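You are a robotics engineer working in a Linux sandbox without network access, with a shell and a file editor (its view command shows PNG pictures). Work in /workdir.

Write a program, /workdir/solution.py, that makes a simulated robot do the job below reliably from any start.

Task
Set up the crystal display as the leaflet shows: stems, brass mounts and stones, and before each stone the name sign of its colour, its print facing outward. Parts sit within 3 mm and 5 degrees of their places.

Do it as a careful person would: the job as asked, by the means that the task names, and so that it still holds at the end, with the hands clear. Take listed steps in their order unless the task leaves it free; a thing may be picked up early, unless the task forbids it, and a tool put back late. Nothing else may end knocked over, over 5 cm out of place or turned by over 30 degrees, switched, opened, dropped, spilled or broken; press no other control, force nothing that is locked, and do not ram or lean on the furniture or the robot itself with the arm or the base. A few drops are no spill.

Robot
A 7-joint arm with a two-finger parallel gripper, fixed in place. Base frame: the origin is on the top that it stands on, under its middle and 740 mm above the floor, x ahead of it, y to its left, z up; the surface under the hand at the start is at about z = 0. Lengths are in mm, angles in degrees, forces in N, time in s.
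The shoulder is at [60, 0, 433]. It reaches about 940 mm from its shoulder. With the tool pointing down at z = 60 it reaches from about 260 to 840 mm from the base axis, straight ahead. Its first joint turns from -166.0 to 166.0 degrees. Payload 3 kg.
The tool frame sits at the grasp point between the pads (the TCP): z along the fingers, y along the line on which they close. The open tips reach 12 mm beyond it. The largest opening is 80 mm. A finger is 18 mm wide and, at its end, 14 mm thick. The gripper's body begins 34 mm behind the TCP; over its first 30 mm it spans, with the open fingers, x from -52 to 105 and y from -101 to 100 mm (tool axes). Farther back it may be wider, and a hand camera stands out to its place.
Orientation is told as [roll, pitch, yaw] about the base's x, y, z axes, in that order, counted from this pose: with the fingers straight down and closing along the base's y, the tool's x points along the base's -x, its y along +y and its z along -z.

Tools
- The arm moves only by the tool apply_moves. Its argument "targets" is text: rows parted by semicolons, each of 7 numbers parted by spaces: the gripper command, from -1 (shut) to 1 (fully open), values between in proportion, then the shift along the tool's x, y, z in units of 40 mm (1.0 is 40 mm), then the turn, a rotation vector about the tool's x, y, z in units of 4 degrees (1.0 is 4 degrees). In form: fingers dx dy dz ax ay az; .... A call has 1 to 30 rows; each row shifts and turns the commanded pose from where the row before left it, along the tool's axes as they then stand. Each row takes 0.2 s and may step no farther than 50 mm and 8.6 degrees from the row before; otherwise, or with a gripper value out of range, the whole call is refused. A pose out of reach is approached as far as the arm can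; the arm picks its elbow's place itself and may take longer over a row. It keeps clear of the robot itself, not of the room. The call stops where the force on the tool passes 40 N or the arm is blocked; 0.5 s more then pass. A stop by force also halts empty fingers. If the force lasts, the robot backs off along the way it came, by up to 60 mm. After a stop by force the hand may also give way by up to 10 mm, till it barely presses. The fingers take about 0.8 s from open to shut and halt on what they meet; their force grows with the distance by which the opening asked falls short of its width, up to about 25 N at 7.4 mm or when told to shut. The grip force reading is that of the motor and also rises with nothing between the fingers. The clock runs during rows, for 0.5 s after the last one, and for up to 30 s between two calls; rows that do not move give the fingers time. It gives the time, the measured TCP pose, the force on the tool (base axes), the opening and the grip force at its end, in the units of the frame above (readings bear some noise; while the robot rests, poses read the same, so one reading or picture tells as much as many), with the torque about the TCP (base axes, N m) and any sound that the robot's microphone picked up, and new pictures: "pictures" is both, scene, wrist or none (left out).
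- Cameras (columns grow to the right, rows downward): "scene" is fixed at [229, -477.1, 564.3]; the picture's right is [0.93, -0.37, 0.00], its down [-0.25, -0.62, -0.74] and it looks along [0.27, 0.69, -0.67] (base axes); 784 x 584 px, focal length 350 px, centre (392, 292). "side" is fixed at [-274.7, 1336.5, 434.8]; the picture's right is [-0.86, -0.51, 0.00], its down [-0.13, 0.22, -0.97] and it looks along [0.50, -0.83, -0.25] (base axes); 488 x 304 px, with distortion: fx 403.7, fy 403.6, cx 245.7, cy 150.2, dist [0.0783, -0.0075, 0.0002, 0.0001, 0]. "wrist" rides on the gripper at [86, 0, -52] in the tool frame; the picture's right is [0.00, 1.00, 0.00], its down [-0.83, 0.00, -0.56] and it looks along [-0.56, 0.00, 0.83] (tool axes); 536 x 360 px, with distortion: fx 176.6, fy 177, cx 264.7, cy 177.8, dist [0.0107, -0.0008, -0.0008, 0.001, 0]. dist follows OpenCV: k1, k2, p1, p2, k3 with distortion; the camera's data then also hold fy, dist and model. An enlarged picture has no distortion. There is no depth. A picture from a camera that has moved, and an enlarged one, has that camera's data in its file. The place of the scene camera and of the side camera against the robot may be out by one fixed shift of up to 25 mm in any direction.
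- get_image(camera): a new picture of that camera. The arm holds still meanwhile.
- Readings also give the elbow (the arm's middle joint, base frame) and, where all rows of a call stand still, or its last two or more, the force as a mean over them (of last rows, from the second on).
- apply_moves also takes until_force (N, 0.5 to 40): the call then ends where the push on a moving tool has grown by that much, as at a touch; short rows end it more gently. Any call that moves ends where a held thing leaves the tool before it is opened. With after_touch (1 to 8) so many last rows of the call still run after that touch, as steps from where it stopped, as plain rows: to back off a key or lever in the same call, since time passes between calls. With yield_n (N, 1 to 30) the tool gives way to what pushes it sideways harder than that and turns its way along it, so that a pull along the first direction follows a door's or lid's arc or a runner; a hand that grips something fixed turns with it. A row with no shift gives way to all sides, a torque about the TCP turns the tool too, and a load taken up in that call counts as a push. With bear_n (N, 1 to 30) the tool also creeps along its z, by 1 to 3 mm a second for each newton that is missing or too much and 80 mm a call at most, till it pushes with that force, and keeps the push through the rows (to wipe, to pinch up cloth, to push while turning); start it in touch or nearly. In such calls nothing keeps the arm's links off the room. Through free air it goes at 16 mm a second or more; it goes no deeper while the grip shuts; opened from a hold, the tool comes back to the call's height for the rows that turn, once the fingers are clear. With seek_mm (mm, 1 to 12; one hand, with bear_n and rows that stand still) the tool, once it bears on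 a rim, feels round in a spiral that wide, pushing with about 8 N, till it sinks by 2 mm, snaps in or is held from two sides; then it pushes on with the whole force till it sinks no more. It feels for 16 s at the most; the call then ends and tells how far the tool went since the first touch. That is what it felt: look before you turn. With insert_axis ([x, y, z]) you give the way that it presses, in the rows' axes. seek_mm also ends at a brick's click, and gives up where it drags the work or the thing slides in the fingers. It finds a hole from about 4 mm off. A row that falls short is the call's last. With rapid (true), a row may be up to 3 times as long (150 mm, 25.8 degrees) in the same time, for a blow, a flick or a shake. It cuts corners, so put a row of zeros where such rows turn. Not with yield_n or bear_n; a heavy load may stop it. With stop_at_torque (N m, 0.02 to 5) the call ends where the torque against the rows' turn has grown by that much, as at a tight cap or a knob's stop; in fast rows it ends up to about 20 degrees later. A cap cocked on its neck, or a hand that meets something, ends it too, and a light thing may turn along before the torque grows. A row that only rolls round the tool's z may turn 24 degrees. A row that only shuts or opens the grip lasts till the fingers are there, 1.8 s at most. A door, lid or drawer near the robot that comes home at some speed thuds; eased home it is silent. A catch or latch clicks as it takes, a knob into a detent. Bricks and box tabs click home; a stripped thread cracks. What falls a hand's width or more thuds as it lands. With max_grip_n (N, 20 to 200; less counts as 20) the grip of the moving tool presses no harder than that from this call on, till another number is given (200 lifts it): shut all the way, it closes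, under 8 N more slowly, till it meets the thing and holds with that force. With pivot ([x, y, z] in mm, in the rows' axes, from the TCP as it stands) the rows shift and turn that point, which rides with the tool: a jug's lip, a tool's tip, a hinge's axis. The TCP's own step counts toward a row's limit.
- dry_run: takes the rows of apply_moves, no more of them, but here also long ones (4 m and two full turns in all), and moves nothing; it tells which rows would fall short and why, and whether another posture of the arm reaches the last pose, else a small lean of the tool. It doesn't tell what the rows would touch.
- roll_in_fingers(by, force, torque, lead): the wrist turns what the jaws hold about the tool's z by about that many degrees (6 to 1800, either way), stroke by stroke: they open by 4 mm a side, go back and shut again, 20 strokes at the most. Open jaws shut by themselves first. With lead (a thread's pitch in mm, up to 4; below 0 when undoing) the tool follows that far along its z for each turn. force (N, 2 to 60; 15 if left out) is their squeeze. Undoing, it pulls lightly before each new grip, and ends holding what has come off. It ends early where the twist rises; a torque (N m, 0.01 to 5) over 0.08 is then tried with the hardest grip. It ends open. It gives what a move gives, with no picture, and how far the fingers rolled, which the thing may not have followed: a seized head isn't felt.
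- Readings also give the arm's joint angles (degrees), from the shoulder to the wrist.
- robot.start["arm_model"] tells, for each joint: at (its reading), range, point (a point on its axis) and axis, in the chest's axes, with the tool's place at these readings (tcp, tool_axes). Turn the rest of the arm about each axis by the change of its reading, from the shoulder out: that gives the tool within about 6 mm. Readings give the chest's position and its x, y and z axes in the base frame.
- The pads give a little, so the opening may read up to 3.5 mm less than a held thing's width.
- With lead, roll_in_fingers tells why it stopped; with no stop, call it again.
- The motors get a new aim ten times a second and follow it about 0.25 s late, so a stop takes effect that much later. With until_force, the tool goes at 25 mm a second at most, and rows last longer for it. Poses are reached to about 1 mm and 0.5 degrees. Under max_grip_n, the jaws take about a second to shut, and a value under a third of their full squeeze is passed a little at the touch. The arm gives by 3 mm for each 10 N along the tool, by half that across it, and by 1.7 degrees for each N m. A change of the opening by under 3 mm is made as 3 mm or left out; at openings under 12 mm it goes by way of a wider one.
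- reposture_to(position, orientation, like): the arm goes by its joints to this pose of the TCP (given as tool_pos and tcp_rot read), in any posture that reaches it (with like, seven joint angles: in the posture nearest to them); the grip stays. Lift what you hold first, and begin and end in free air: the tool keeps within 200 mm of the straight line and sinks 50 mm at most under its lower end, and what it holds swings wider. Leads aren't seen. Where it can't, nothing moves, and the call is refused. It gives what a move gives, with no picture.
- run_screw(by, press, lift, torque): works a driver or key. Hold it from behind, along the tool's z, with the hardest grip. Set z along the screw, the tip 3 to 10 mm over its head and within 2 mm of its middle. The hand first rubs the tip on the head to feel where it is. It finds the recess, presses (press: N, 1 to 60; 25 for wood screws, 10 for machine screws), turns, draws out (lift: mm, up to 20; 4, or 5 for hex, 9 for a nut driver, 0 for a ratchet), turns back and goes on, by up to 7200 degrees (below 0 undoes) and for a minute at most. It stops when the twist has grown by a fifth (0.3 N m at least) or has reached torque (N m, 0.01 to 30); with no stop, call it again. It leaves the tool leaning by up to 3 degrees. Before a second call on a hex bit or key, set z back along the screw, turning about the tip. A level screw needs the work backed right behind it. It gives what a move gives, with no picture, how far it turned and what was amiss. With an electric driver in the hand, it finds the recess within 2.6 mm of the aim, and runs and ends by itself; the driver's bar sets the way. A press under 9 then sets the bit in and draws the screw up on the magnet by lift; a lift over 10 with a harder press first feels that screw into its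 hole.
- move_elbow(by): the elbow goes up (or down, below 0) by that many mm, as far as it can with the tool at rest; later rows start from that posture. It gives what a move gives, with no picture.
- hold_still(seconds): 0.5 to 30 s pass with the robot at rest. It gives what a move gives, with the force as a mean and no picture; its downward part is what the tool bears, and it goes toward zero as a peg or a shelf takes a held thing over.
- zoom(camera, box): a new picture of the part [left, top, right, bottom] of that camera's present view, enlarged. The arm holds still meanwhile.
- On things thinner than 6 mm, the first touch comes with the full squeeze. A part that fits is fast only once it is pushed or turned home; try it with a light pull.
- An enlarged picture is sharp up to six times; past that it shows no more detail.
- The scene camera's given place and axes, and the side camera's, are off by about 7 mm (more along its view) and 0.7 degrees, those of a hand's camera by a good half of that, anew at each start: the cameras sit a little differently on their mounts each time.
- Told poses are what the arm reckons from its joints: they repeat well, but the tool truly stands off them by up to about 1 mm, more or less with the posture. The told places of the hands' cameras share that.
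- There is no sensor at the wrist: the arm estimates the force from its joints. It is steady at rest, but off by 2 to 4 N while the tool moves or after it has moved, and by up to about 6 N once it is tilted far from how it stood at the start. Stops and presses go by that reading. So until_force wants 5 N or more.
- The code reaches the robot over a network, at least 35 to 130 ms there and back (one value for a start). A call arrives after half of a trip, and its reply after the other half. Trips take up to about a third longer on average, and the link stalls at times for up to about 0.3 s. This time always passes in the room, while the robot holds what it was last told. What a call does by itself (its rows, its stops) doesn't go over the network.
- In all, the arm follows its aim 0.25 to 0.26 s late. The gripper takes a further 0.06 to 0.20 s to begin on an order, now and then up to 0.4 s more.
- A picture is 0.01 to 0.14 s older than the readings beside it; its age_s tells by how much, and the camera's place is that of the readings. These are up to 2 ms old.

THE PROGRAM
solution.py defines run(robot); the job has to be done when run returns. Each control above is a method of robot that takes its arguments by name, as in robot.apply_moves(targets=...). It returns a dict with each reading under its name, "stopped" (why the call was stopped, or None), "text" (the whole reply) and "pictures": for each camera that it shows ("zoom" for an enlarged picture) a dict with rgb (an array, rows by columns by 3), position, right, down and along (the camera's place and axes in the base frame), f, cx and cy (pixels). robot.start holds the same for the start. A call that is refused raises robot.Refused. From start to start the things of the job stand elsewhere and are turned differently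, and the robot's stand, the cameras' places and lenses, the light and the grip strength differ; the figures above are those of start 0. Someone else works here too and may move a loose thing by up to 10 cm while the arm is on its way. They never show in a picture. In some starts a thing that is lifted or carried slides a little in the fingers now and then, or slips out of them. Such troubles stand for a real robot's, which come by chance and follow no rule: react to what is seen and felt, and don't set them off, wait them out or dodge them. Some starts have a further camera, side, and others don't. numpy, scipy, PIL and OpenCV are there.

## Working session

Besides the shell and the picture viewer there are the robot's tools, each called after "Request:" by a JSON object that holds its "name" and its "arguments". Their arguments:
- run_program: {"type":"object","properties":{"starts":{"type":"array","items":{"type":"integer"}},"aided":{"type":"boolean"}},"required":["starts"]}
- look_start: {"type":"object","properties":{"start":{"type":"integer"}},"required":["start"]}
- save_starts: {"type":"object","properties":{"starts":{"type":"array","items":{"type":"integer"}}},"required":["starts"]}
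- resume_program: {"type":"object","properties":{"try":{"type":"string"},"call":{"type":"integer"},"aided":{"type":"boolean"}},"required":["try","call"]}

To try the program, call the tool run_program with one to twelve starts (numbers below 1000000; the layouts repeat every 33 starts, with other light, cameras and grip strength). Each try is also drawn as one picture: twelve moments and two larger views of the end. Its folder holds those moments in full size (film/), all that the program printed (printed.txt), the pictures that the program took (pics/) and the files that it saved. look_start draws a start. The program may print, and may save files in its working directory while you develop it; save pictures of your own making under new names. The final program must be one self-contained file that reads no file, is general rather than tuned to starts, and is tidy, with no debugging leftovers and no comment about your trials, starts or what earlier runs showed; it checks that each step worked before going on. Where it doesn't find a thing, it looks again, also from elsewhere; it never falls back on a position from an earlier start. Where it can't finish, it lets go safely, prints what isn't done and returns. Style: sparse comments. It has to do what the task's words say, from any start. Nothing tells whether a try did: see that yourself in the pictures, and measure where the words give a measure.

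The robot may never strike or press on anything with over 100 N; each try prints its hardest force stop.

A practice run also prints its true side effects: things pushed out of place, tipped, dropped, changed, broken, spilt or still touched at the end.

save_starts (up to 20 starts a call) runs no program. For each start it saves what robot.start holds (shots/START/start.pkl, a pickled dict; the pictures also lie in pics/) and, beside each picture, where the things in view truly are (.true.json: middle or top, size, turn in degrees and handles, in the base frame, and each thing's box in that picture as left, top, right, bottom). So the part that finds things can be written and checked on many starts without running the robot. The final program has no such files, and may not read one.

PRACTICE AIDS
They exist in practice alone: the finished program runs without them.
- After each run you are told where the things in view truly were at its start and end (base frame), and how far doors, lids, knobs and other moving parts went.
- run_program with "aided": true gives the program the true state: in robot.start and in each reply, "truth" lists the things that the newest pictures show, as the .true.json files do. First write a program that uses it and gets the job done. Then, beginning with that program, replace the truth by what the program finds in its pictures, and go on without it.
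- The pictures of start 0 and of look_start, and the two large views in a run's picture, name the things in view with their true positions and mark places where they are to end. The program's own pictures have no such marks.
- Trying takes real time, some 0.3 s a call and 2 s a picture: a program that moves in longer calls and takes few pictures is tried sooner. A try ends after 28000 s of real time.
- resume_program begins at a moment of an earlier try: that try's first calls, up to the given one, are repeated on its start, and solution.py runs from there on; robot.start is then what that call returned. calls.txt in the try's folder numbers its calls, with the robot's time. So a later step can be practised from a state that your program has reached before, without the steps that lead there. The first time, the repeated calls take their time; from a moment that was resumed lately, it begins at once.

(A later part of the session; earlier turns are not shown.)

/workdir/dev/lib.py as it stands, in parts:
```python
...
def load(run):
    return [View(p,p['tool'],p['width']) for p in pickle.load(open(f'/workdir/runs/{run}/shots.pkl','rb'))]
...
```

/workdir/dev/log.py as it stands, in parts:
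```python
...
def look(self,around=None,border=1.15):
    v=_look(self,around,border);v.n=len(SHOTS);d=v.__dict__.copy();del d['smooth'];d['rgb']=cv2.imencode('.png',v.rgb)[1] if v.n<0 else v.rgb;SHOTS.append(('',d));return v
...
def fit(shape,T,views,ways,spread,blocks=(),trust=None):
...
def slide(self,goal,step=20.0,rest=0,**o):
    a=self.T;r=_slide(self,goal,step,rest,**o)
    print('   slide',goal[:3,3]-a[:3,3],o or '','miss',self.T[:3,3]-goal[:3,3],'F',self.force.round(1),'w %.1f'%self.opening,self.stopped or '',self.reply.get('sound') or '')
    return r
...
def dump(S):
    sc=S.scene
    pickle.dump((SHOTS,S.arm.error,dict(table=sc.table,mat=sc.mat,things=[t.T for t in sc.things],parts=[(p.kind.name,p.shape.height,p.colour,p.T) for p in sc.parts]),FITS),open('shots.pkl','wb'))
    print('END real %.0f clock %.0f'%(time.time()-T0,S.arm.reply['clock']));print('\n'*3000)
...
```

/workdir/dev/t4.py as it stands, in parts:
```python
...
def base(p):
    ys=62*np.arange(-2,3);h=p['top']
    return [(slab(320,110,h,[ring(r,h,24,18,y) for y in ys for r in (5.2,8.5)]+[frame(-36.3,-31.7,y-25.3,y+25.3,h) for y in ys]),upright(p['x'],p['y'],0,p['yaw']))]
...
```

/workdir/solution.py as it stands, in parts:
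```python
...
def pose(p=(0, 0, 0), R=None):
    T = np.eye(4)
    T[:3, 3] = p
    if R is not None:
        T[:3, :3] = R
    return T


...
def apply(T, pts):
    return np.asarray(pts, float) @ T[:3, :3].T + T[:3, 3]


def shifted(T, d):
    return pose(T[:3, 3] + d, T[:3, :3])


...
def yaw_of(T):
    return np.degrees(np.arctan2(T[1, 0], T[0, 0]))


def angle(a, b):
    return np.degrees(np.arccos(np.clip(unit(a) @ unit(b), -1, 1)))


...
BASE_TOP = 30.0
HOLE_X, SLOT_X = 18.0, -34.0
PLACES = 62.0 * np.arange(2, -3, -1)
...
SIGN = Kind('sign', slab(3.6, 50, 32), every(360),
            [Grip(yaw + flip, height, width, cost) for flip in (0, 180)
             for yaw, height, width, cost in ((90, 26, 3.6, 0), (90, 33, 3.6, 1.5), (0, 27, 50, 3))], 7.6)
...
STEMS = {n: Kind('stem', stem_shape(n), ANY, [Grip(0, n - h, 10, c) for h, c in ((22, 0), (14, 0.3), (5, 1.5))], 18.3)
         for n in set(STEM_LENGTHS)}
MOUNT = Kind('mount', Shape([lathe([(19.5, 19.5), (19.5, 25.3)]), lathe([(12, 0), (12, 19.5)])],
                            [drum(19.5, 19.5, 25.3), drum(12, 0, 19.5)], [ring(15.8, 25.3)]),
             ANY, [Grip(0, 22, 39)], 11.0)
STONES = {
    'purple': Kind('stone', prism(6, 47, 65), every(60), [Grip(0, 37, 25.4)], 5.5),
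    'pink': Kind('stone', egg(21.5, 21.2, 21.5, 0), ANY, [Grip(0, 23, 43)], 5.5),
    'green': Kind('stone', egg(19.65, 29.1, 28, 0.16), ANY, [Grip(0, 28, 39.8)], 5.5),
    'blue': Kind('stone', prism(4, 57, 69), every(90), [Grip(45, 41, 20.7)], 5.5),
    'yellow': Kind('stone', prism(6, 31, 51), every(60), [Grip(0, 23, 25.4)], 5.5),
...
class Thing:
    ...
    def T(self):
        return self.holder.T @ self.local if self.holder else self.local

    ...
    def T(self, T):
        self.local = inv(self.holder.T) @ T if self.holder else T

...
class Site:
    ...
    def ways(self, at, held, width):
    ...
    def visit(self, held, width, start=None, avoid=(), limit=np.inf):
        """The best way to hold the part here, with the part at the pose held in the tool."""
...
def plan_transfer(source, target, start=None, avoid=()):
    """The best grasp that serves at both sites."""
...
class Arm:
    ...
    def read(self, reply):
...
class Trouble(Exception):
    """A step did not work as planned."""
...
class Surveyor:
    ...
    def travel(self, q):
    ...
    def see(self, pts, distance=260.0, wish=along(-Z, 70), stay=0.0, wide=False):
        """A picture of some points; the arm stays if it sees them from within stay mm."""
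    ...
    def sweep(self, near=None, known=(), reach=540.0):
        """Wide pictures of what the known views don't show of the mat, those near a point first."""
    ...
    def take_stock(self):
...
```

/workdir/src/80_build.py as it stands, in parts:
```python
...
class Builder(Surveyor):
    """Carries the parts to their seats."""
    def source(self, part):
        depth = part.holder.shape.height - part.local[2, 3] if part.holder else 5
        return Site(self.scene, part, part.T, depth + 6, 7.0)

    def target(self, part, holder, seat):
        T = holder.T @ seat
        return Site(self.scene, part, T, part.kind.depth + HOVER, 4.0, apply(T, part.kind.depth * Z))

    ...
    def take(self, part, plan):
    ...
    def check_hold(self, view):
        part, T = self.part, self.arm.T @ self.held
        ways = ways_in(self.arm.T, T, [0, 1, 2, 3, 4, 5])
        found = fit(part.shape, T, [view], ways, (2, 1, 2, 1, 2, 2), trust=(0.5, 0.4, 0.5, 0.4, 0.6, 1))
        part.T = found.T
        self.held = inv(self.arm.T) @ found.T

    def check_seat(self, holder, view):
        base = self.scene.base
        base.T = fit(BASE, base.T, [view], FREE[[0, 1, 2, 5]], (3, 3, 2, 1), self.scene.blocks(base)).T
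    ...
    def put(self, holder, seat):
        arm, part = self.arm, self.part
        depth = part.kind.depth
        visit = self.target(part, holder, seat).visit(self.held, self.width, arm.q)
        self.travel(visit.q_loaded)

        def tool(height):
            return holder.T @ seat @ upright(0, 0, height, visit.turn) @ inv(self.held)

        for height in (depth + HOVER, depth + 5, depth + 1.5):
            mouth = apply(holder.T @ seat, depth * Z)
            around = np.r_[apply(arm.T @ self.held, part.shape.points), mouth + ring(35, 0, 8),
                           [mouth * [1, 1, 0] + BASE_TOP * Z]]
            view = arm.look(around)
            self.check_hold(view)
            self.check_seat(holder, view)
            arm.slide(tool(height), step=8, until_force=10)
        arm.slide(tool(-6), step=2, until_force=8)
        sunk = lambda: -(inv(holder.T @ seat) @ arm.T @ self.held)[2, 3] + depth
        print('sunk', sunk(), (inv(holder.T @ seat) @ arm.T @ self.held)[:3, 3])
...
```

View /tmp/a.png

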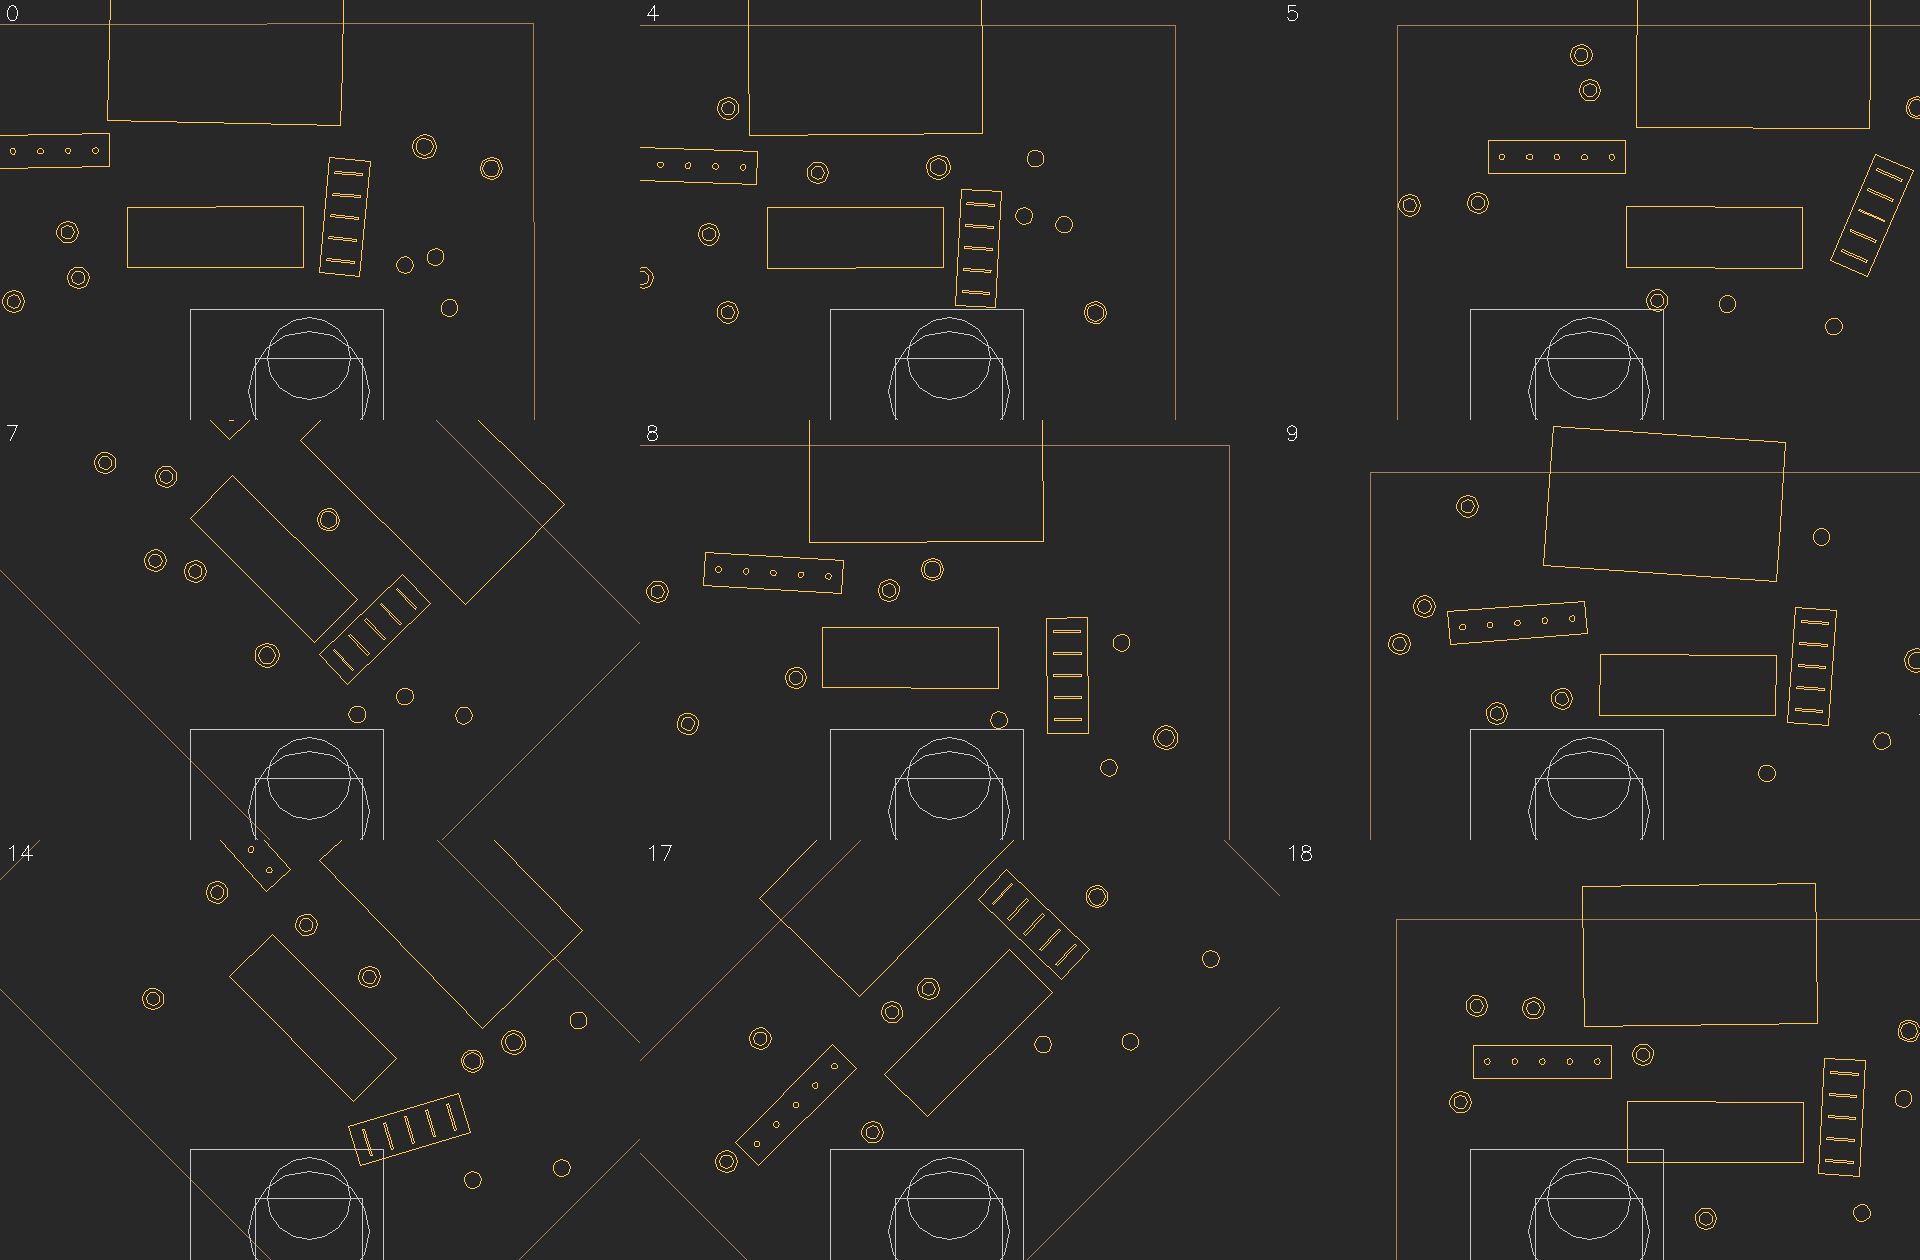

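View /workdir/start0/pics/000_scene.png

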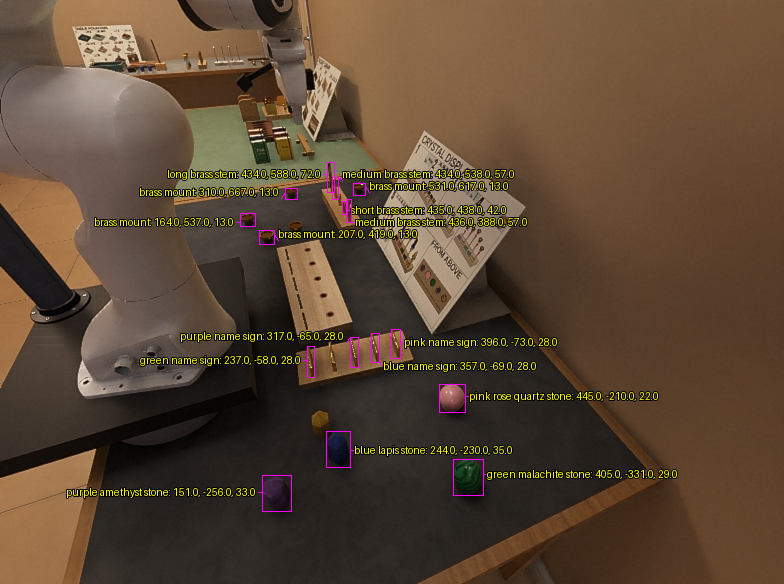

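```bash
cd /workdir && python -c "
import json;d=json.load(open('shots/3/pics/000_scene.true.json'));print({k:v for k,v in d.items() if k!='things'});[print(t) for t in d['things'][:20:3]]"; ls shots/3/pics; ls runs/009_start17; grep -v '^$' runs/009_start17/printed.txt | sed -n 45,110p | cut -c1-200
```

```text
{'time_s': 0.0}
{'name': 'short brass stem', 'centre': [316.0, 254.0, 42.0], 'size': [10.0, 10.0, 60.0], 'yaw': -39.0, 'tilt': 0, 'foot_top_z': [12.0, 72.0], 'box': [442, 255, 446, 265]}
{'name': 'purple name sign', 'centre': [608.0, -132.0, 28.0], 'size': [50.0, 4.0, 34.0], 'yaw': -48.0, 'tilt': 0, 'foot_top_z': [11.0, 45.0], 'box': [558, 375, 582, 396]}
{'name': 'pink rose quartz stone', 'centre': [323.0, -227.0, 22.0], 'size': [43.0, 43.0, 44.0], 'yaw': -112.0, 'tilt': 0, 'foot_top_z': [0.0, 44.0], 'box': [439, 405, 459, 426]}
{'name': 'brass mount', 'centre': [352.0, 339.0, 13.0], 'size': [39.0, 39.0, 26.0], 'yaw': 65.0, 'tilt': 0, 'foot_top_z': [0.0, 26.0], 'box': [448, 246, 459, 258]}
{'name': 'medium brass stem', 'centre': [355.0, 222.0, 57.0], 'size': [10.0, 10.0, 90.0], 'yaw': -39.0, 'tilt': 0, 'foot_top_z': [12.0, 102.0], 'box': [454, 255, 461, 272]}
{'name': 'blue name sign', 'centre': [637.0, -105.0, 28.0], 'size': [50.0, 4.0, 34.0], 'yaw': -48.0, 'tilt': 0, 'foot_top_z': [11.0, 45.0], 'box': [567, 365, 592, 386]}
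000_scene.json
000_scene.png
000_scene.true.json
000_side.json
000_side.png
000_side.true.json
000_wrist.json
000_wrist.png
000_wrist.true.json
calls.txt
film.png
printed.txt
solution.py
lettering 0.521 [ 38. 109. 103.  17. 159.]
lettering 0.094 [ 77.   5. 143. 131.  45.]
[[161. 127.  21. 107.  77.]
 [120.  48. 100. 174.   2.]
 [  6.  66. 146.  60. 116.]
 [ 38. 109. 103.  17. 159.]
 [ 77.   5. 143. 131.  45.]]
blob purple 0.79 purple stone [ 495.1 -475.6    0. ] 49
blob blue 0.72 blue stone [ 344.7 -330.1    0. ] 54
blob yellow 0.73 yellow stone [ 339.9 -171.5    0. ] 23
blob green 0.72 green stone [ 609.3 -269.4    0. ] -1
blob pink 0.42 pink stone [ 806.9 -235.4    0. ] -7
blob yellow 0.10 yellow stone [ 798.4 -238.     0. ] 21
blob yellow 0.74 mount [398.4 102.   -0. ] 0
blob yellow 0.82 mount [441.1  35.6  -0. ] 1
blob yellow 0.76 mount [179.  137.1  -0. ] 0
blob yellow 0.65 mount [351.  343.2  -0. ] 1
blob yellow 0.69 mount [127.8 404.2  -0. ] 0
PLAN green sign (np.float64(2.0), Grip(yaw=270, height=26, width=3.6, cost=0), 10)
   slide [0. 0. 0.]  miss [0. 0. 0.] F [ 0.4 -1.8 -1.1] w 17.8  
   fit#24 locate SIGN.shape score 0.79 seen 0.63 d [-0.63 -0.81 -0.  ] [0.   0.   0.41]
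   slide [ -0.92  -0.29 -39.91] {'until_force': 12} miss [-0.88  0.29  0.61] F [ 0.  -0.3  0.6] w 17.8  
   fit#25 locate SIGN.shape score 0.78 seen 0.92 d [ 0.26  0.31 -0.  ] [0.   0.   0.04]
   slide [ -2.69   3.62 -30.4 ] {'until_force': 12} miss [-0.01  0.08 -0.8 ] F [ 1.5 -0.9 -0.8] w 17.8  
   slide [0. 0. 0.]  miss [-0.1  0.   0. ] F [ 1.5 -0.5 -1.5] w 4.1  
   slide [ 0.  0. 14.]  miss [0.6 0.6 0.3] F [ 2.8 -1.1 -1.6] w 4.1  
   slide [-0.6 -0.6 69.7]  miss [-0.8  0.  -0.2] F [-0.7 -1.8 -0.5] w 4.1  
   fit#26 check_hold SIGN.shape score 0.79 seen 0.71 d [ 0.19 -0.31  0.06] [ 0.21 -0.12 -0.51]
   fit#26 check_seat BASE score 0.96 seen 0.33 d [-0.63  0.08  0.17] [0.   0.   0.01]
   slide [ -5.66   5.13 -39.1 ] {'until_force': 10} miss [-0.04  0.47  0.4 ] F [ 0.9 -1.9 -1.3] w 4.1  
   fit#27 check_hold SIGN.shape score 0.70 seen 0.69 d [0.19 0.52 0.03] [-0.04  0.1  -0.72]
   fit#27 check_seat BASE score 0.95 seen 0.20 d [-0.04  0.03 -0.31] [ 0.    0.   -0.02]
   slide [ -0.24  -0.9  -17.71] {'until_force': 10} miss [-0.26  0.1  -0.89] F [-0.6 -1.4  0.6] w 4.1  
   fit#28 check_hold SIGN.shape score 0.79 seen 0.70 d [ 0.24 -0.23 -0.34] [-0.28 -0.05  0.94]
   fit#28 check_seat BASE score 0.88 seen 0.14 d [0.13 0.   0.15] [ 0.    0.   -0.04]
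   slide [ 0.67 -0.04 -2.84] {'until_force': 10} miss [ 0.23 -0.26  0.64] F [-0.6 -2.2  1.1] w 4.1  
   slide [ -0.23   0.26 -16.14] {'until_force': 8} miss [-0.07 -0.16  6.64] F [ 0.7 -1.5 -0.8] w 4.1 stopped in row 8: the force on the tool changed by as much as was asked; the commanded pose now lie
sunk 7.353661531002285 [-0.09  0.04  0.65]
   slide [  0.   0. -10.] {'until_force': 20} miss [0.1 0.1 9.9] F [-0.4 -1.4  5.1] w 4.1 stopped in row 4: the force on the tool changed by as much as was asked; the commanded pose now lies on the ro
pressed 7.453661531002286
   slide [0. 0. 0.]  miss [-0.1  0.   0. ] F [ 0.6 -2.6  0.5] w 11.9  
   slide [ 4.06 -3.83 30.69]  miss [ 0.04 -0.17  0.41] F [-0.3 -0.9 -0.6] w 11.9  
   slide [-0.04  0.17 29.59]  miss [-0.16  0.03 -0.89] F [ 1.1 -0.4 -0.1] w 11.9  
   fit#29 put SIGN.shape score 0.79 seen 0.64 d [-0.46 -0.3   0.56] [ 0.42 -0.04 -0.  ]
placed green sign [-0.45  0.19  1.1 ]
PLAN 120 mm stem (np.float64(1.6), Grip(yaw=0, height=98, width=10, cost=0), 10)
   slide [0. 0. 0.]  miss [ 0.  -0.1  0. ] F [ 1.1 -0.5  0. ] w 24.0  
   fit#30 locate STEMS[120].sha score 0.71 seen 0.78 d [ 0.32 -0.54 -0.  ] [0.   0.   0.03]
   slide [  0.79  -0.93 -20.35] {'until_force': 12} miss [ 0.81 -1.07 -0.55] F [ 1.  -0.7  0.6] w 24.0  
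   fit#31 locate STEMS[120].sha score 0.72 seen 0.79 d [-0.01 -0.29  0.  ] [ 0.    0.   -0.02]
   slide [ -2.72  -6.33 -41.2 ] {'until_force': 12} miss [-0.28  0.83  0.4 ] F [ 0.5 -2.1  0.3] w 24.0  
   slide [0. 0. 0.]  miss [-0.1 -0.3 -0.1] F [ 0.2 -2.   0.4] w 10.0  
   slide [ 0.  0. 31.]  miss [ 0.3 -0.2 -0.2] F [ 0.6 -1.3 -0.3] w 10.0  
   slide [-0.3  0.2 50.2]  miss [-0.5  0.3 -0.3] F [ 2. -2.  0.] w 10.0  
   fit#32 check_hold STEMS[120].sha score 0.76 seen 0.77 d [-0.25 -0.06  0.3 ] [ 0.06 -0.28  0.06]
   fit#32 check_seat BASE score 0.93 seen 0.61 d [0.11 0.03 0.39] [ 0.    0.   -0.02]
   slide [  0.61   0.78 -38.75] {'until_force': 10} miss [0.59 0.32 0.35] F [ 0.4 -0.9 -0.6] w 10.0  
   fit#33 check_hold STEMS[120].sha score 0.77 seen 0.77 d [-0.    0.16  0.08] [-0.15  0.07 -0.16]
   fit#33 check_seat BASE score 0.94 seen 0.54 d [-0.02 -0.14 -0.24] [ 0.    0.   -0.01]
   slide [ -0.65  -0.51 -17.52] {'until_force': 10} miss [0.25 0.71 0.32] F [ 0.1 -1.5 -0.4] w 10.0  
   fit#34 check_hold STEMS[120].sha score 0.75 seen 0.77 d [-0.15 -0.21 -0.08] [-0.02 -0.05 -0.03]
   fit#34 check_seat BASE score 0.93 seen 0.49 d [0.13 0.07 0.01] [0. 0. 0.]
   slide [-0.25 -0.42 -3.86] {'until_force': 10} miss [-0.85  0.12  0.06] F [-1.8 -1.3 -0.3] w 10.0  
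   slide [  0.85  -0.12 -27.56] {'until_force': 8} miss [ 0.05 -0.08  7.76] F [ 2.3 -0.4  1.2] w 10.0 stopped in row 12: the force on the tool changed by as much as was asked; the commanded pose now l
sunk 18.243706151827126 [-0.04 -0.01  1.76]
   slide [  0.   0. -10.] {'until_force': 20} miss [ 1.2 -0.3 10.1] F [ 3.  -0.7 -0.2] w 10.0 stopped in row 4: the force on the tool changed by as much as was asked; the commanded pose now lies on th
```

```bash
cd /workdir && cat > dev/truthlog.py <<'E'

KNOWN={}
def watch(robot):
    def note(r):
        for t in r.get('truth') or []:
            c=np.array(t['centre']);L=KNOWN.setdefault(t['name'],[])
            if not L or min(np.linalg.norm(c-p) for p in L)>3:
                if L: print('      truth',t['name'],c,'yaw',t['yaw'],'tilt',t['tilt'])
                L.append(c)
    note(robot.start)
    for name in ('zoom','get_image','apply_moves','reposture_to'):
        def mk(f,name):
            def g(**k):
                r=f(**k);note(r)
                if 'heard' in r['text'] or 'sound' in r['text'] or 'microph' in r['text']: print('      SOUND',{k:v for k,v in r.items() if 'sound' in k or 'hear' in k})
                return r
            return g
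        setattr(robot,name,mk(getattr(robot,name),name))
E
cat > dev/e9.py <<'E'

def run(robot):
    watch(robot);S=Builder(robot);print(robot.start.keys())
    try:
        design=S.take_stock();sc=S.scene;print(design)
        for p in sc.parts: print('  ',p,p.T[:3,3].round(1))
        done=set()
        def do(kind,c,holder,seat):
            if holder is None: return
            for part in [p for p in sc.parts if p.kind is kind and p.colour==c and id(p) not in done]:
                plan=plan_transfer(S.source(part),S.target(part,holder,seat),S.arm.q)
                print('PLAN',part,part.T[:3,3].round(),plan and (round(plan.cost,1),plan.grip,round(angle(plan.take.at[:3,2],-Z))),'t=%.0f'%S.arm.reply['clock'])
                if not plan: continue
                done.add(id(part))
                try:
                    S.take(part,plan)
                    if abs(S.arm.opening-plan.grip.width)>3: raise Trouble('width %.1f'%S.arm.opening)
                    S.put(holder,seat);return part
                except Trouble as e:
                    print('TROUBLE',e,'t=%.0f'%S.arm.reply['clock'],S.arm.T[:3,3]);S.arm.look()
                    S.arm.slide(shifted(S.arm.T,50*Z),until_force=15);S.arm.look();S.part=None
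                    if S.arm.opening>2 and S.arm.grip<-.9: print('STILL HOLDING');raise
                    for _,v in zip(range(2),S.sweep(part.middle*[1,1,0])): print('   wide#%d'%v.n)
                    return
        for k in (2,0,4,1,3): do(SIGN,design[k][0],sc.base,pose((SLOT_X,PLACES[k],BASE_TOP-SIGN.depth)))
        top={}
        for k in (2,1,3,0,4): top[k]=do(STEMS[design[k][1]],None,sc.base,pose((HOLE_X,PLACES[k],BASE_TOP-18.3)))
        for k in (0,4,1,3,2): top[k]=do(MOUNT,None,top[k],pose((0,0,design[k][1]-MOUNT.depth)))
        for k in (0,4,1,3,2):
            if top[k]: do(STONES[design[k][0]],design[k][0],top[k],pose((0,0,25.3-5.5),top[k].T[:3,:3].T@sc.base.T[:3,:3]))
        S.see(np.r_[sc.base.points,sc.base.points+180*Z],350,wide=True);print('BASE',sc.base.T[:3,3],yaw_of(sc.base.T))
    except Exception: print(traceback.format_exc())
    dump(S)
E
python - <<'E'
import re
s=open('/workdir/src/80_build.py').read()
s=s.replace("""        self.travel(visit.q_loaded)

        def tool""","""        if not visit:
            raise Trouble('no way to the seat')
        self.travel(visit.q_loaded)

        def tool""")
s=s.replace("""            mouth = apply(holder.T @ seat, depth * Z)
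""","""            if abs(arm.opening - self.width) > 3:
                raise Trouble('dropped %.1f' % arm.opening)
            mouth = apply(holder.T @ seat, depth * Z)
""")
s=s.replace("""        found = fit(part.shape, T, [view], ways, (2, 1, 2, 1, 2, 2), trust=(0.5, 0.4, 0.5, 0.4, 0.6, 1))
""","""        found = fit(part.shape, T, [view], ways, (2, 1, 2, 1, 2, 2), trust=(0.5, 0.4, 0.5, 0.4, 0.6, 1))
        wide = fit(part.shape, T, [view], ways[[0, 2, 4]], (8, 8, 15))
        if wide.score > found.score + 0.12:
            print('SLID', found.score, wide.score)
            found = wide
""")
open('/workdir/src/80_build.py','w').write(s)
E
cat src/*.py dev/log.py dev/truthlog.py dev/e9.py > solution.py; python -c "import ast;ast.parse(open('solution.py').read())"
```

```text
(no output)
```

Request:
{"name": "run_program", "arguments": {"starts": [2,3,7,10,11,12], "aided": true}}

```text
start 2: the program ran to its end; ended at 791 s after 600 calls; force stops 0; side effects: none; picture: runs/016_start2/film.png
truly, at the start (base frame, mm): short brass stem middle [316.0, 264.0, 42.0], turned -43.0 degrees; brass mount middle [483.0, 82.0, 13.0], turned -18.0 degrees; purple amethyst stone middle [849.0, -290.0, 33.0], turned -75.0 degrees; purple name sign middle [605.0, -203.0, 28.0], turned -55.0 degrees; medium brass stem middle [244.0, 332.0, 57.0], turned -43.0 degrees; brass mount middle [262.0, -17.0, 13.0], turned -83.0 degrees; pink rose quartz stone middle [630.0, -355.0, 22.0], turned 109.0 degrees; pink name sign middle [670.0, -157.0, 28.0], turned -55.0 degrees; long brass stem middle [207.0, 366.0, 72.0], turned -43.0 degrees; brass mount middle [124.0, 300.0, 13.0], turned 141.0 degrees; green malachite stone middle [850.0, -164.0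, 29.0], turned -111.0 degrees; green name sign middle [539.0, -249.0, 28.0], turned -55.0 degrees; medium brass stem middle [353.0, 229.0, 57.0], turned -43.0 degrees; brass mount middle [456.0, 358.0, 13.0], turned 89.0 degrees; blue lapis stone middle [709.0, -251.0, 35.0], turned -28.0 degrees; blue name sign middle [637.0, -180.0, 28.0], turned -55.0 degrees
truly, at the end (base frame, mm): short brass stem middle [356.0, 65.0, 44.0], turned -60.0 degrees; brass mount middle [532.0, -111.0, 75.0], turned -46.0 degrees; purple amethyst stone middle [358.0, 65.0, 114.0], turned 135.0 degrees; purple name sign middle [320.0, 29.0, 40.0], turned -45.0 degrees; medium brass stem middle [488.0, -66.0, 59.0], turned -120.0 degrees; brass mount middle [356.0, 65.0, 74.0], turned -126.0 degrees; pink rose quartz stone middle [402.0, 21.0, 133.0], turned -71.0 degrees; pink name sign middle [363.0, -15.0, 40.0], turned -45.0 degrees; long brass stem middle [439.0, -23.0, 74.0], turned -120.0 degrees; brass mount middle [434.0, -23.0, 134.0], turned 76.0 degrees; green malachite stone middle [431.0, -23.0, 170.0], turned 82.0 degrees; green name sign middle [407.0, -60.0, 40.0], turned -45.0 degrees; medium brass stem middle [400.0, 21.0, 59.0], turned -45.0 degrees; brass mount middle [488.0, -67.0, 105.0], turned 29.0 degrees; blue lapis stone middle [487.0, -67.0, 147.0], turned -45.0 degrees; blue name sign middle [451.0, -103.0, 40.0], turned -45.0 degrees

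start 3: the program ran to its end; ended at 797 s after 563 calls; force stops 0; side effects: none; picture: runs/016_start3/film.png
truly, at the start (base frame, mm): short brass stem middle [316.0, 254.0, 42.0], turned -39.0 degrees; brass mount middle [424.0, 178.0, 13.0], turned 111.0 degrees; purple amethyst stone middle [717.0, -298.0, 33.0], turned 53.0 degrees; purple name sign middle [608.0, -132.0, 28.0], turned -48.0 degrees; medium brass stem middle [238.0, 317.0, 57.0], turned -39.0 degrees; brass mount middle [484.0, 113.0, 13.0], turned 138.0 degrees; pink rose quartz stone middle [323.0, -227.0, 22.0], turned -112.0 degrees; pink name sign middle [667.0, -78.0, 28.0], turned -48.0 degrees; long brass stem middle [199.0, 348.0, 72.0], turned -39.0 degrees; brass mount middle [352.0, 339.0, 13.0], turned 65.0 degrees; green malachite stone middle [528.0, 23.0, 29.0], turned 141.0 degrees; green name sign middle [549.0, -186.0, 28.0], turned -48.0 degrees; medium brass stem middle [355.0, 222.0, 57.0], turned -39.0 degrees; brass mount middle [223.0, 211.0, 13.0], turned -23.0 degrees; blue lapis stone middle [476.0, -257.0, 35.0], turned 34.0 degrees; blue name sign middle [637.0, -105.0, 28.0], turned -48.0 degrees
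truly, at the end (base frame, mm): short brass stem middle [321.0, 100.0, 44.0], turned -103.0 degrees; brass mount middle [366.0, 59.0, 105.0], turned 46.0 degrees; purple amethyst stone middle [322.0, 101.0, 114.0], turned -45.0 degrees; purple name sign middle [284.0, 64.0, 40.0], turned -45.0 degrees; medium brass stem middle [452.0, -31.0, 59.0], turned -90.0 degrees; brass mount middle [497.0, -75.0, 74.0], turned 152.0 degrees; pink rose quartz stone middle [366.0, 59.0, 134.0], turned -86.0 degrees; pink name sign middle [327.0, 19.0, 40.0], turned -45.0 degrees; long brass stem middle [409.0, 12.0, 74.0], turned -100.0 degrees; brass mount middle [421.0, -18.0, 47.0], turned 157.0 degrees; green malachite stone middle [367.0, 33.0, 51.0], turned -100.0 degrees; green name sign middle [373.0, -23.0, 40.0], turned -45.0 degrees; medium brass stem middle [365.0, 58.0, 59.0], turned -41.0 degrees; brass mount middle [452.0, -31.0, 105.0], turned -66.0 degrees; blue lapis stone middle [452.0, -31.0, 147.0], turned 45.0 degrees; blue name sign middle [416.0, -68.0, 40.0], turned -45.0 degrees

start 7: the program ran to its end; ended at 646 s after 484 calls; force stops 0; side effects: none; picture: runs/016_start7/film.png
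truly, at the start (base frame, mm): short brass stem middle [752.0, 176.0, 42.0], turned -136.0 degrees; brass mount middle [457.0, 280.0, 13.0], turned -157.0 degrees; purple amethyst stone middle [175.0, -283.0, 33.0], turned 51.0 degrees; purple name sign middle [331.0, -119.0, 28.0], turned -136.0 degrees; medium brass stem middle [824.0, 245.0, 57.0], turned -136.0 degrees; brass mount middle [437.0, 207.0, 13.0], turned -120.0 degrees; pink rose quartz stone middle [285.0, 77.0, 22.0], turned 99.0 degrees; pink name sign middle [387.0, -177.0, 28.0], turned -136.0 degrees; long brass stem middle [859.0, 280.0, 72.0], turned -136.0 degrees; brass mount middle [635.0, 371.0, 13.0], turned 95.0 degrees; green malachite stone middle [530.0, -36.0, 29.0], turned -6.0 degrees; green name sign middle [276.0, -61.0, 28.0], turned -136.0 degrees; medium brass stem middle [716.0, 141.0, 57.0], turned -136.0 degrees; brass mount middle [813.0, -1.0, 13.0], turned -72.0 degrees; blue lapis stone middle [210.0, -176.0, 35.0], turned -59.0 degrees; blue name sign middle [359.0, -148.0, 28.0], turned -136.0 degrees
truly, at the end (base frame, mm): short brass stem middle [560.0, 138.0, 44.0], turned -153.0 degrees; brass mount middle [457.0, 280.0, 13.0], turned -157.0 degrees; purple amethyst stone middle [560.0, 138.0, 114.0], turned 104.0 degrees; purple name sign middle [524.0, 176.0, 40.0], turned -136.0 degrees; medium brass stem middle [429.0, 7.0, 59.0], turned 14.0 degrees; brass mount middle [437.0, 207.0, 13.0], turned -120.0 degrees; pink rose quartz stone middle [516.0, 94.0, 133.0], turned 38.0 degrees; pink name sign middle [480.0, 132.0, 40.0], turned -135.0 degrees; long brass stem middle [473.0, 51.0, 74.0], turned 28.0 degrees; brass mount middle [516.0, 95.0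, 105.0], turned 79.0 degrees; green malachite stone middle [530.0, -36.0, 29.0], turned -6.0 degrees; green name sign middle [436.0, 87.0, 40.0], turned -135.0 degrees; medium brass stem middle [516.0, 95.0, 59.0], turned -149.0 degrees; brass mount middle [560.0, 139.0, 74.0], turned -102.0 degrees; blue lapis stone middle [210.0, -176.0, 35.0], turned -59.0 degrees; blue name sign middle [392.0, 44.0, 40.0], turned -136.0 degrees

start 10: the program ran to its end; ended at 728 s after 480 calls; force stops 0; side effects: none; picture: runs/016_start10/film.png
truly, at the start (base frame, mm): short brass stem middle [247.0, 290.0, 42.0], turned -45.0 degrees; brass mount middle [207.0, 196.0, 13.0], turned -42.0 degrees; purple amethyst stone middle [600.0, -265.0, 33.0], turned 176.0 degrees; purple name sign middle [572.0, -129.0, 28.0], turned -41.0 degrees; medium brass stem middle [177.0, 360.0, 57.0], turned -45.0 degrees; brass mount middle [461.0, 110.0, 13.0], turned 27.0 degrees; pink rose quartz stone middle [713.0, -113.0, 22.0], turned 21.0 degrees; pink name sign middle [624.0, -69.0, 28.0], turned -41.0 degrees; long brass stem middle [141.0, 396.0, 72.0], turned -45.0 degrees; brass mount middle [348.0, 475.0, 13.0], turned 87.0 degrees; green malachite stone middle [466.0, -415.0, 29.0], turned 142.0 degrees; green name sign middle [519.0, -190.0, 28.0], turned -41.0 degrees; medium brass stem middle [283.0, 254.0, 57.0], turned -45.0 degrees; brass mount middle [301.0, 400.0, 13.0], turned -92.0 degrees; blue lapis stone middle [516.0, -276.0, 35.0], turned 22.0 degrees; blue name sign middle [598.0, -99.0, 28.0], turned -41.0 degrees
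truly, at the end (base frame, mm): short brass stem middle [286.0, 136.0, 44.0], turned 0.0 degrees; brass mount middle [207.0, 196.0, 13.0], turned -42.0 degrees; purple amethyst stone middle [287.0, 137.0, 114.0], turned -105.0 degrees; purple name sign middle [249.0, 99.0, 40.0], turned -45.0 degrees; medium brass stem middle [417.0, 4.0, 59.0], turned -147.0 degrees; brass mount middle [286.0, 137.0, 74.0], turned 101.0 degrees; pink rose quartz stone middle [337.0, 92.0, 133.0], turned 124.0 degrees; pink name sign middle [292.0, 55.0, 40.0], turned -45.0 degrees; long brass stem middle [373.0, 48.0, 74.0], turned -91.0 degrees; brass mount middle [336.0, 92.0, 105.0], turned -61.0 degrees; green malachite stone middle [466.0, -415.0, 29.0], turned 142.0 degrees; green name sign middle [336.0, 11.0, 40.0], turned -45.0 degrees; medium brass stem middle [332.0, 92.0, 59.0], turned -30.0 degrees; brass mount middle [467.0, -40.0, 75.0], turned -138.0 degrees; blue lapis stone middle [516.0, -276.0, 35.0], turned 22.0 degrees; blue name sign middle [381.0, -33.0, 40.0], turned -45.0 degrees

start 11: the program ran to its end; ended at 771 s after 530 calls; force stops 0; side effects: none; picture: runs/016_start11/film.png
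truly, at the start (base frame, mm): short brass stem middle [301.0, 279.0, 42.0], turned -45.0 degrees; brass mount middle [391.0, 363.0, 13.0], turned 148.0 degrees; purple amethyst stone middle [784.0, -132.0, 33.0], turned -37.0 degrees; purple name sign middle [604.0, -150.0, 28.0], turned -43.0 degrees; medium brass stem middle [230.0, 350.0, 57.0], turned -45.0 degrees; brass mount middle [424.0, 176.0, 13.0], turned -80.0 degrees; pink rose quartz stone middle [729.0, -193.0, 22.0], turned -56.0 degrees; pink name sign middle [658.0, -92.0, 28.0], turned -43.0 degrees; long brass stem middle [194.0, 385.0, 72.0], turned -45.0 degrees; brass mount middle [53.0, 294.0, 13.0], turned 170.0 degrees; green malachite stone middle [863.0, -197.0, 29.0], turned -178.0 degrees; green name sign middle [549.0, -209.0, 28.0], turned -43.0 degrees; medium brass stem middle [336.0, 244.0, 57.0], turned -45.0 degrees; brass mount middle [90.0, 416.0, 13.0], turned -62.0 degrees; blue lapis stone middle [437.0, -275.0, 35.0], turned -95.0 degrees; blue name sign middle [631.0, -121.0, 28.0], turned -43.0 degrees
truly, at the end (base frame, mm): short brass stem middle [321.0, 101.0, 44.0], turned -60.0 degrees; brass mount middle [502.0, -75.0, 75.0], turned 60.0 degrees; purple amethyst stone middle [322.0, 101.0, 114.0], turned 135.0 degrees; purple name sign middle [284.0, 64.0, 40.0], turned -45.0 degrees; medium brass stem middle [453.0, -31.0, 59.0], turned -105.0 degrees; brass mount middle [321.0, 101.0, 74.0], turned -111.0 degrees; pink rose quartz stone middle [364.0, 55.0, 133.0], turned 66.0 degrees; pink name sign middle [328.0, 20.0, 40.0], turned -45.0 degrees; long brass stem middle [404.0, 12.0, 74.0], turned -120.0 degrees; brass mount middle [399.0, 11.0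, 134.0], turned 66.0 degrees; green malachite stone middle [394.0, 11.0, 170.0], turned -44.0 degrees; green name sign middle [372.0, -24.0, 40.0], turned -45.0 degrees; medium brass stem middle [364.0, 56.0, 59.0], turned -29.0 degrees; brass mount middle [90.0, 416.0, 13.0], turned -62.0 degrees; blue lapis stone middle [437.0, -275.0, 35.0], turned -95.0 degrees; blue name sign middle [416.0, -68.0, 40.0], turned -45.0 degrees

start 12: the program ran to its end; ended at 782 s after 563 calls; force stops 0; side effects: none; picture: runs/016_start12/film.png
truly, at the start (base frame, mm): short brass stem middle [297.0, 239.0, 42.0], turned -49.0 degrees; brass mount middle [255.0, -15.0, 13.0], turned 87.0 degrees; purple amethyst stone middle [823.0, -120.0, 33.0], turned 11.0 degrees; purple name sign middle [641.0, -192.0, 28.0], turned -47.0 degrees; medium brass stem middle [232.0, 315.0, 57.0], turned -49.0 degrees; brass mount middle [280.0, 394.0, 13.0], turned 79.0 degrees; pink rose quartz stone middle [886.0, -182.0, 22.0], turned 101.0 degrees; pink name sign middle [699.0, -138.0, 28.0], turned -47.0 degrees; long brass stem middle [199.0, 353.0, 72.0], turned -49.0 degrees; brass mount middle [173.0, 217.0, 13.0], turned 50.0 degrees; green malachite stone middle [680.0, -304.0, 29.0], turned -87.0 degrees; green name sign middle [582.0, -247.0, 28.0], turned -47.0 degrees; medium brass stem middle [329.0, 201.0, 57.0], turned -49.0 degrees; brass mount middle [439.0, 109.0, 13.0], turned -173.0 degrees; blue lapis stone middle [409.0, -235.0, 35.0], turned 158.0 degrees; blue name sign middle [670.0, -165.0, 28.0], turned -47.0 degrees
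truly, at the end (base frame, mm): short brass stem middle [356.0, 65.0, 44.0], turned -59.0 degrees; brass mount middle [357.0, 65.0, 74.0], turned 42.0 degrees; purple amethyst stone middle [358.0, 65.0, 114.0], turned -165.0 degrees; purple name sign middle [320.0, 28.0, 40.0], turned -45.0 degrees; medium brass stem middle [488.0, -66.0, 59.0], turned -164.0 degrees; brass mount middle [488.0, -67.0, 105.0], turned 3.0 degrees; pink rose quartz stone middle [401.0, 23.0, 133.0], turned -20.0 degrees; pink name sign middle [364.0, -16.0, 40.0], turned -45.0 degrees; long brass stem middle [444.0, -22.0, 74.0], turned -119.0 degrees; brass mount middle [173.0, 217.0, 13.0], turned 50.0 degrees; green malachite stone middle [680.0, -304.0, 29.0], turned -87.0 degrees; green name sign middle [408.0, -59.0, 40.0], turned -45.0 degrees; medium brass stem middle [400.0, 22.0, 59.0], turned 17.0 degrees; brass mount middle [532.0, -111.0, 75.0], turned 160.0 degrees; blue lapis stone middle [487.0, -66.0, 147.0], turned -135.0 degrees; blue name sign middle [451.0, -104.0, 40.0], turned -45.0 degrees
```

```bash
cd /workdir/runs; for s in 2 3 7 10 11 12; do echo == $s; grep -E 'TROUBLE|SLID|STILL|Error|sought|END|SOUND|REFUSED|hop ' 016_start$s/printed.txt | cut -c1-170 | head -20; done
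```

```text
== 2
sought 7.984851711880799 [-0.06 -1.7  -0.38] clock: 113.8
sought 7.583545217628577 [-0.01  0.47  0.02] clock: 148.0
sought 7.777403995527505 [ 0.    1.35 -0.18] clock: 179.7
   hop True [ 14.  -0. -14.   0.   2.  -0.  -1.] None
   hop True [-2. -0.  3.  2. -9. -0. 10.] None
   REFUSED it found no way there; nothing moved [ -36.   15.   47.  154.  144.  -29. -178.] [ -20.    8.   32.  157.   98.   -8. -117.] [417. -29. 194.] [ -8. -13.  30.]
   hop True [ -3.   2.   1.  -5.  19.  -2. -22.] None
   REFUSED it found no way there; nothing moved [ -23.   10.   32.  152.  118.  -10. -140.] [ -6.   1.  18. 160.  51.  12. -55.] [447.  49. 211.] [  9. -12.  16.]
   hop True [-51.  34.  53. -23.  77. -41. -89.] None
   REFUSED it found no way there; nothing moved [ -57.   35.   71.  137.  128.  -28. -144.] [  8.  -6.   5. 163.   5.  33.   8.] [381.  70. 215.] [ 0. 10.  0.]
   hop False [ -37.   33.   37.  -35.  159.  -65. -171.] None
sought -1.4158716823428605 [ 3.32  0.71 12.42] clock: 615.7
END real 732 clock 791
== 3
   hop True [-15.   0.  15.  -0.  -1.   0.   1.] None
sought 8.117692377405616 [-0.36 -0.8  -0.52] clock: 172.1
sought 8.201218866964558 [ 0.32 -2.36 -0.6 ] clock: 268.3
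   hop True [ 13.   0. -13.  -0.  -0.   0.   0.] None
sought 10.903979113841363 [ 3.36 -1.8   0.1 ] clock: 581.2
sought -1.3526690043300427 [ 2.18  1.68 12.35] clock: 629.5
END real 759 clock 797
== 7
   hop True [ 17.   0. -17.  -0.  -1.   0.   0.] None
   hop True [ 11.   0. -10.  -0.   0.  -0.  -0.] None
sought 7.683247352655817 [ 0.41 -0.74 -0.08] clock: 155.1
TROUBLE the mount is not where it was t=550 [435.7 206.6  45.7]
TROUBLE the mount is not where it was t=565 [454.8 280.   44.8]
END real 567 clock 646
== 10
   hop True [ 11.   0. -11.   0.  -1.  -0.   1.] None
sought 7.649818264447488 [-0.39  1.04 -0.05] clock: 180.9
   hop True [ 10.   0. -10.  -0.  -1.   0.   1.] None
SLID 0.2643794115378063 0.4707855560782321
sought 1.2452472604479148 [ 1.58 -2.81 17.05] clock: 363.5
sought 10.638661522930626 [1.24 2.58 0.36] clock: 534.6
   hop True [ 20.   0. -20.  -0.   1.   0.  -0.] None
TROUBLE the mount is not where it was t=590 [144.8 536.2  45.4]
sought 7.2225647325287845 [-0.45 -2.89 -1.72] clock: 720.0
END real 660 clock 727
== 11
   hop True [-20.   0.  20.   0.  -1.  -1.   1.] None
   hop True [-39.  -0.  39.  -0.   1.  -0.  -1.] None
   hop True [ 16.   0. -15.  -0.   0.   0.  -0.] None
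sought 20.08960913271041 [ 0.25 -3.36 -1.79] clock: 333.4
sought 10.015246366497056 [4.11 2.73 0.98] clock: 503.0
sought 3.004738902091038 [ 0.16 -1.94  8.  ] clock: 554.8
TROUBLE the mount is not where it was t=569 [ 91.  415.1  44.8]
sought 9.609536152582304 [ 2.16 -1.72  1.39] clock: 609.9
sought 5.1200434216466135 [0.43 1.17 0.38] clock: 760.0
END real 758 clock 771
== 12
sought 7.900290311573626 [ 0.3   1.47 -0.3 ] clock: 134.0
sought 8.449961214494847 [-0.36 -1.23 -0.85] clock: 237.1
   hop True [ 13.  -0. -13.   0.  -1.   0.   0.] None
   REFUSED it found no way there; nothing moved [ -35.   14.   47.  156.  145.  -28. -182.] [ -19.    7.   31.  158.   98.   -8. -118.] [410. -28. 193.] [ -8. -12.  31.]
   hop True [ -8.   3.   6.  -6.  21.  -3. -24.] None
   REFUSED it found no way there; nothing moved [ -26.   10.   36.  152.  119.  -10. -142.] [ -3.   1.  15. 161.  51.  13. -55.] [442.  49. 210.] [  9. -12.  16.]
   hop True [-55.  35.  57. -23.  76. -42. -88.] None
   REFUSED it found no way there; nothing moved [ -58.   36.   72.  138.  127.  -29. -143.] [ 13.  -6.  -1. 163.   4.  33.   8.] [379.  70. 215.] [ 0. 10.  0.]
   hop False [ -40.   33.   41.  -36.  160.  -66. -170.] None
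sought 10.126907752600342 [-2.55 -2.11  0.87] clock: 592.3
sought 10.86907933751963 [3.22 2.42 0.13] clock: 642.8
END real 737 clock 782
```

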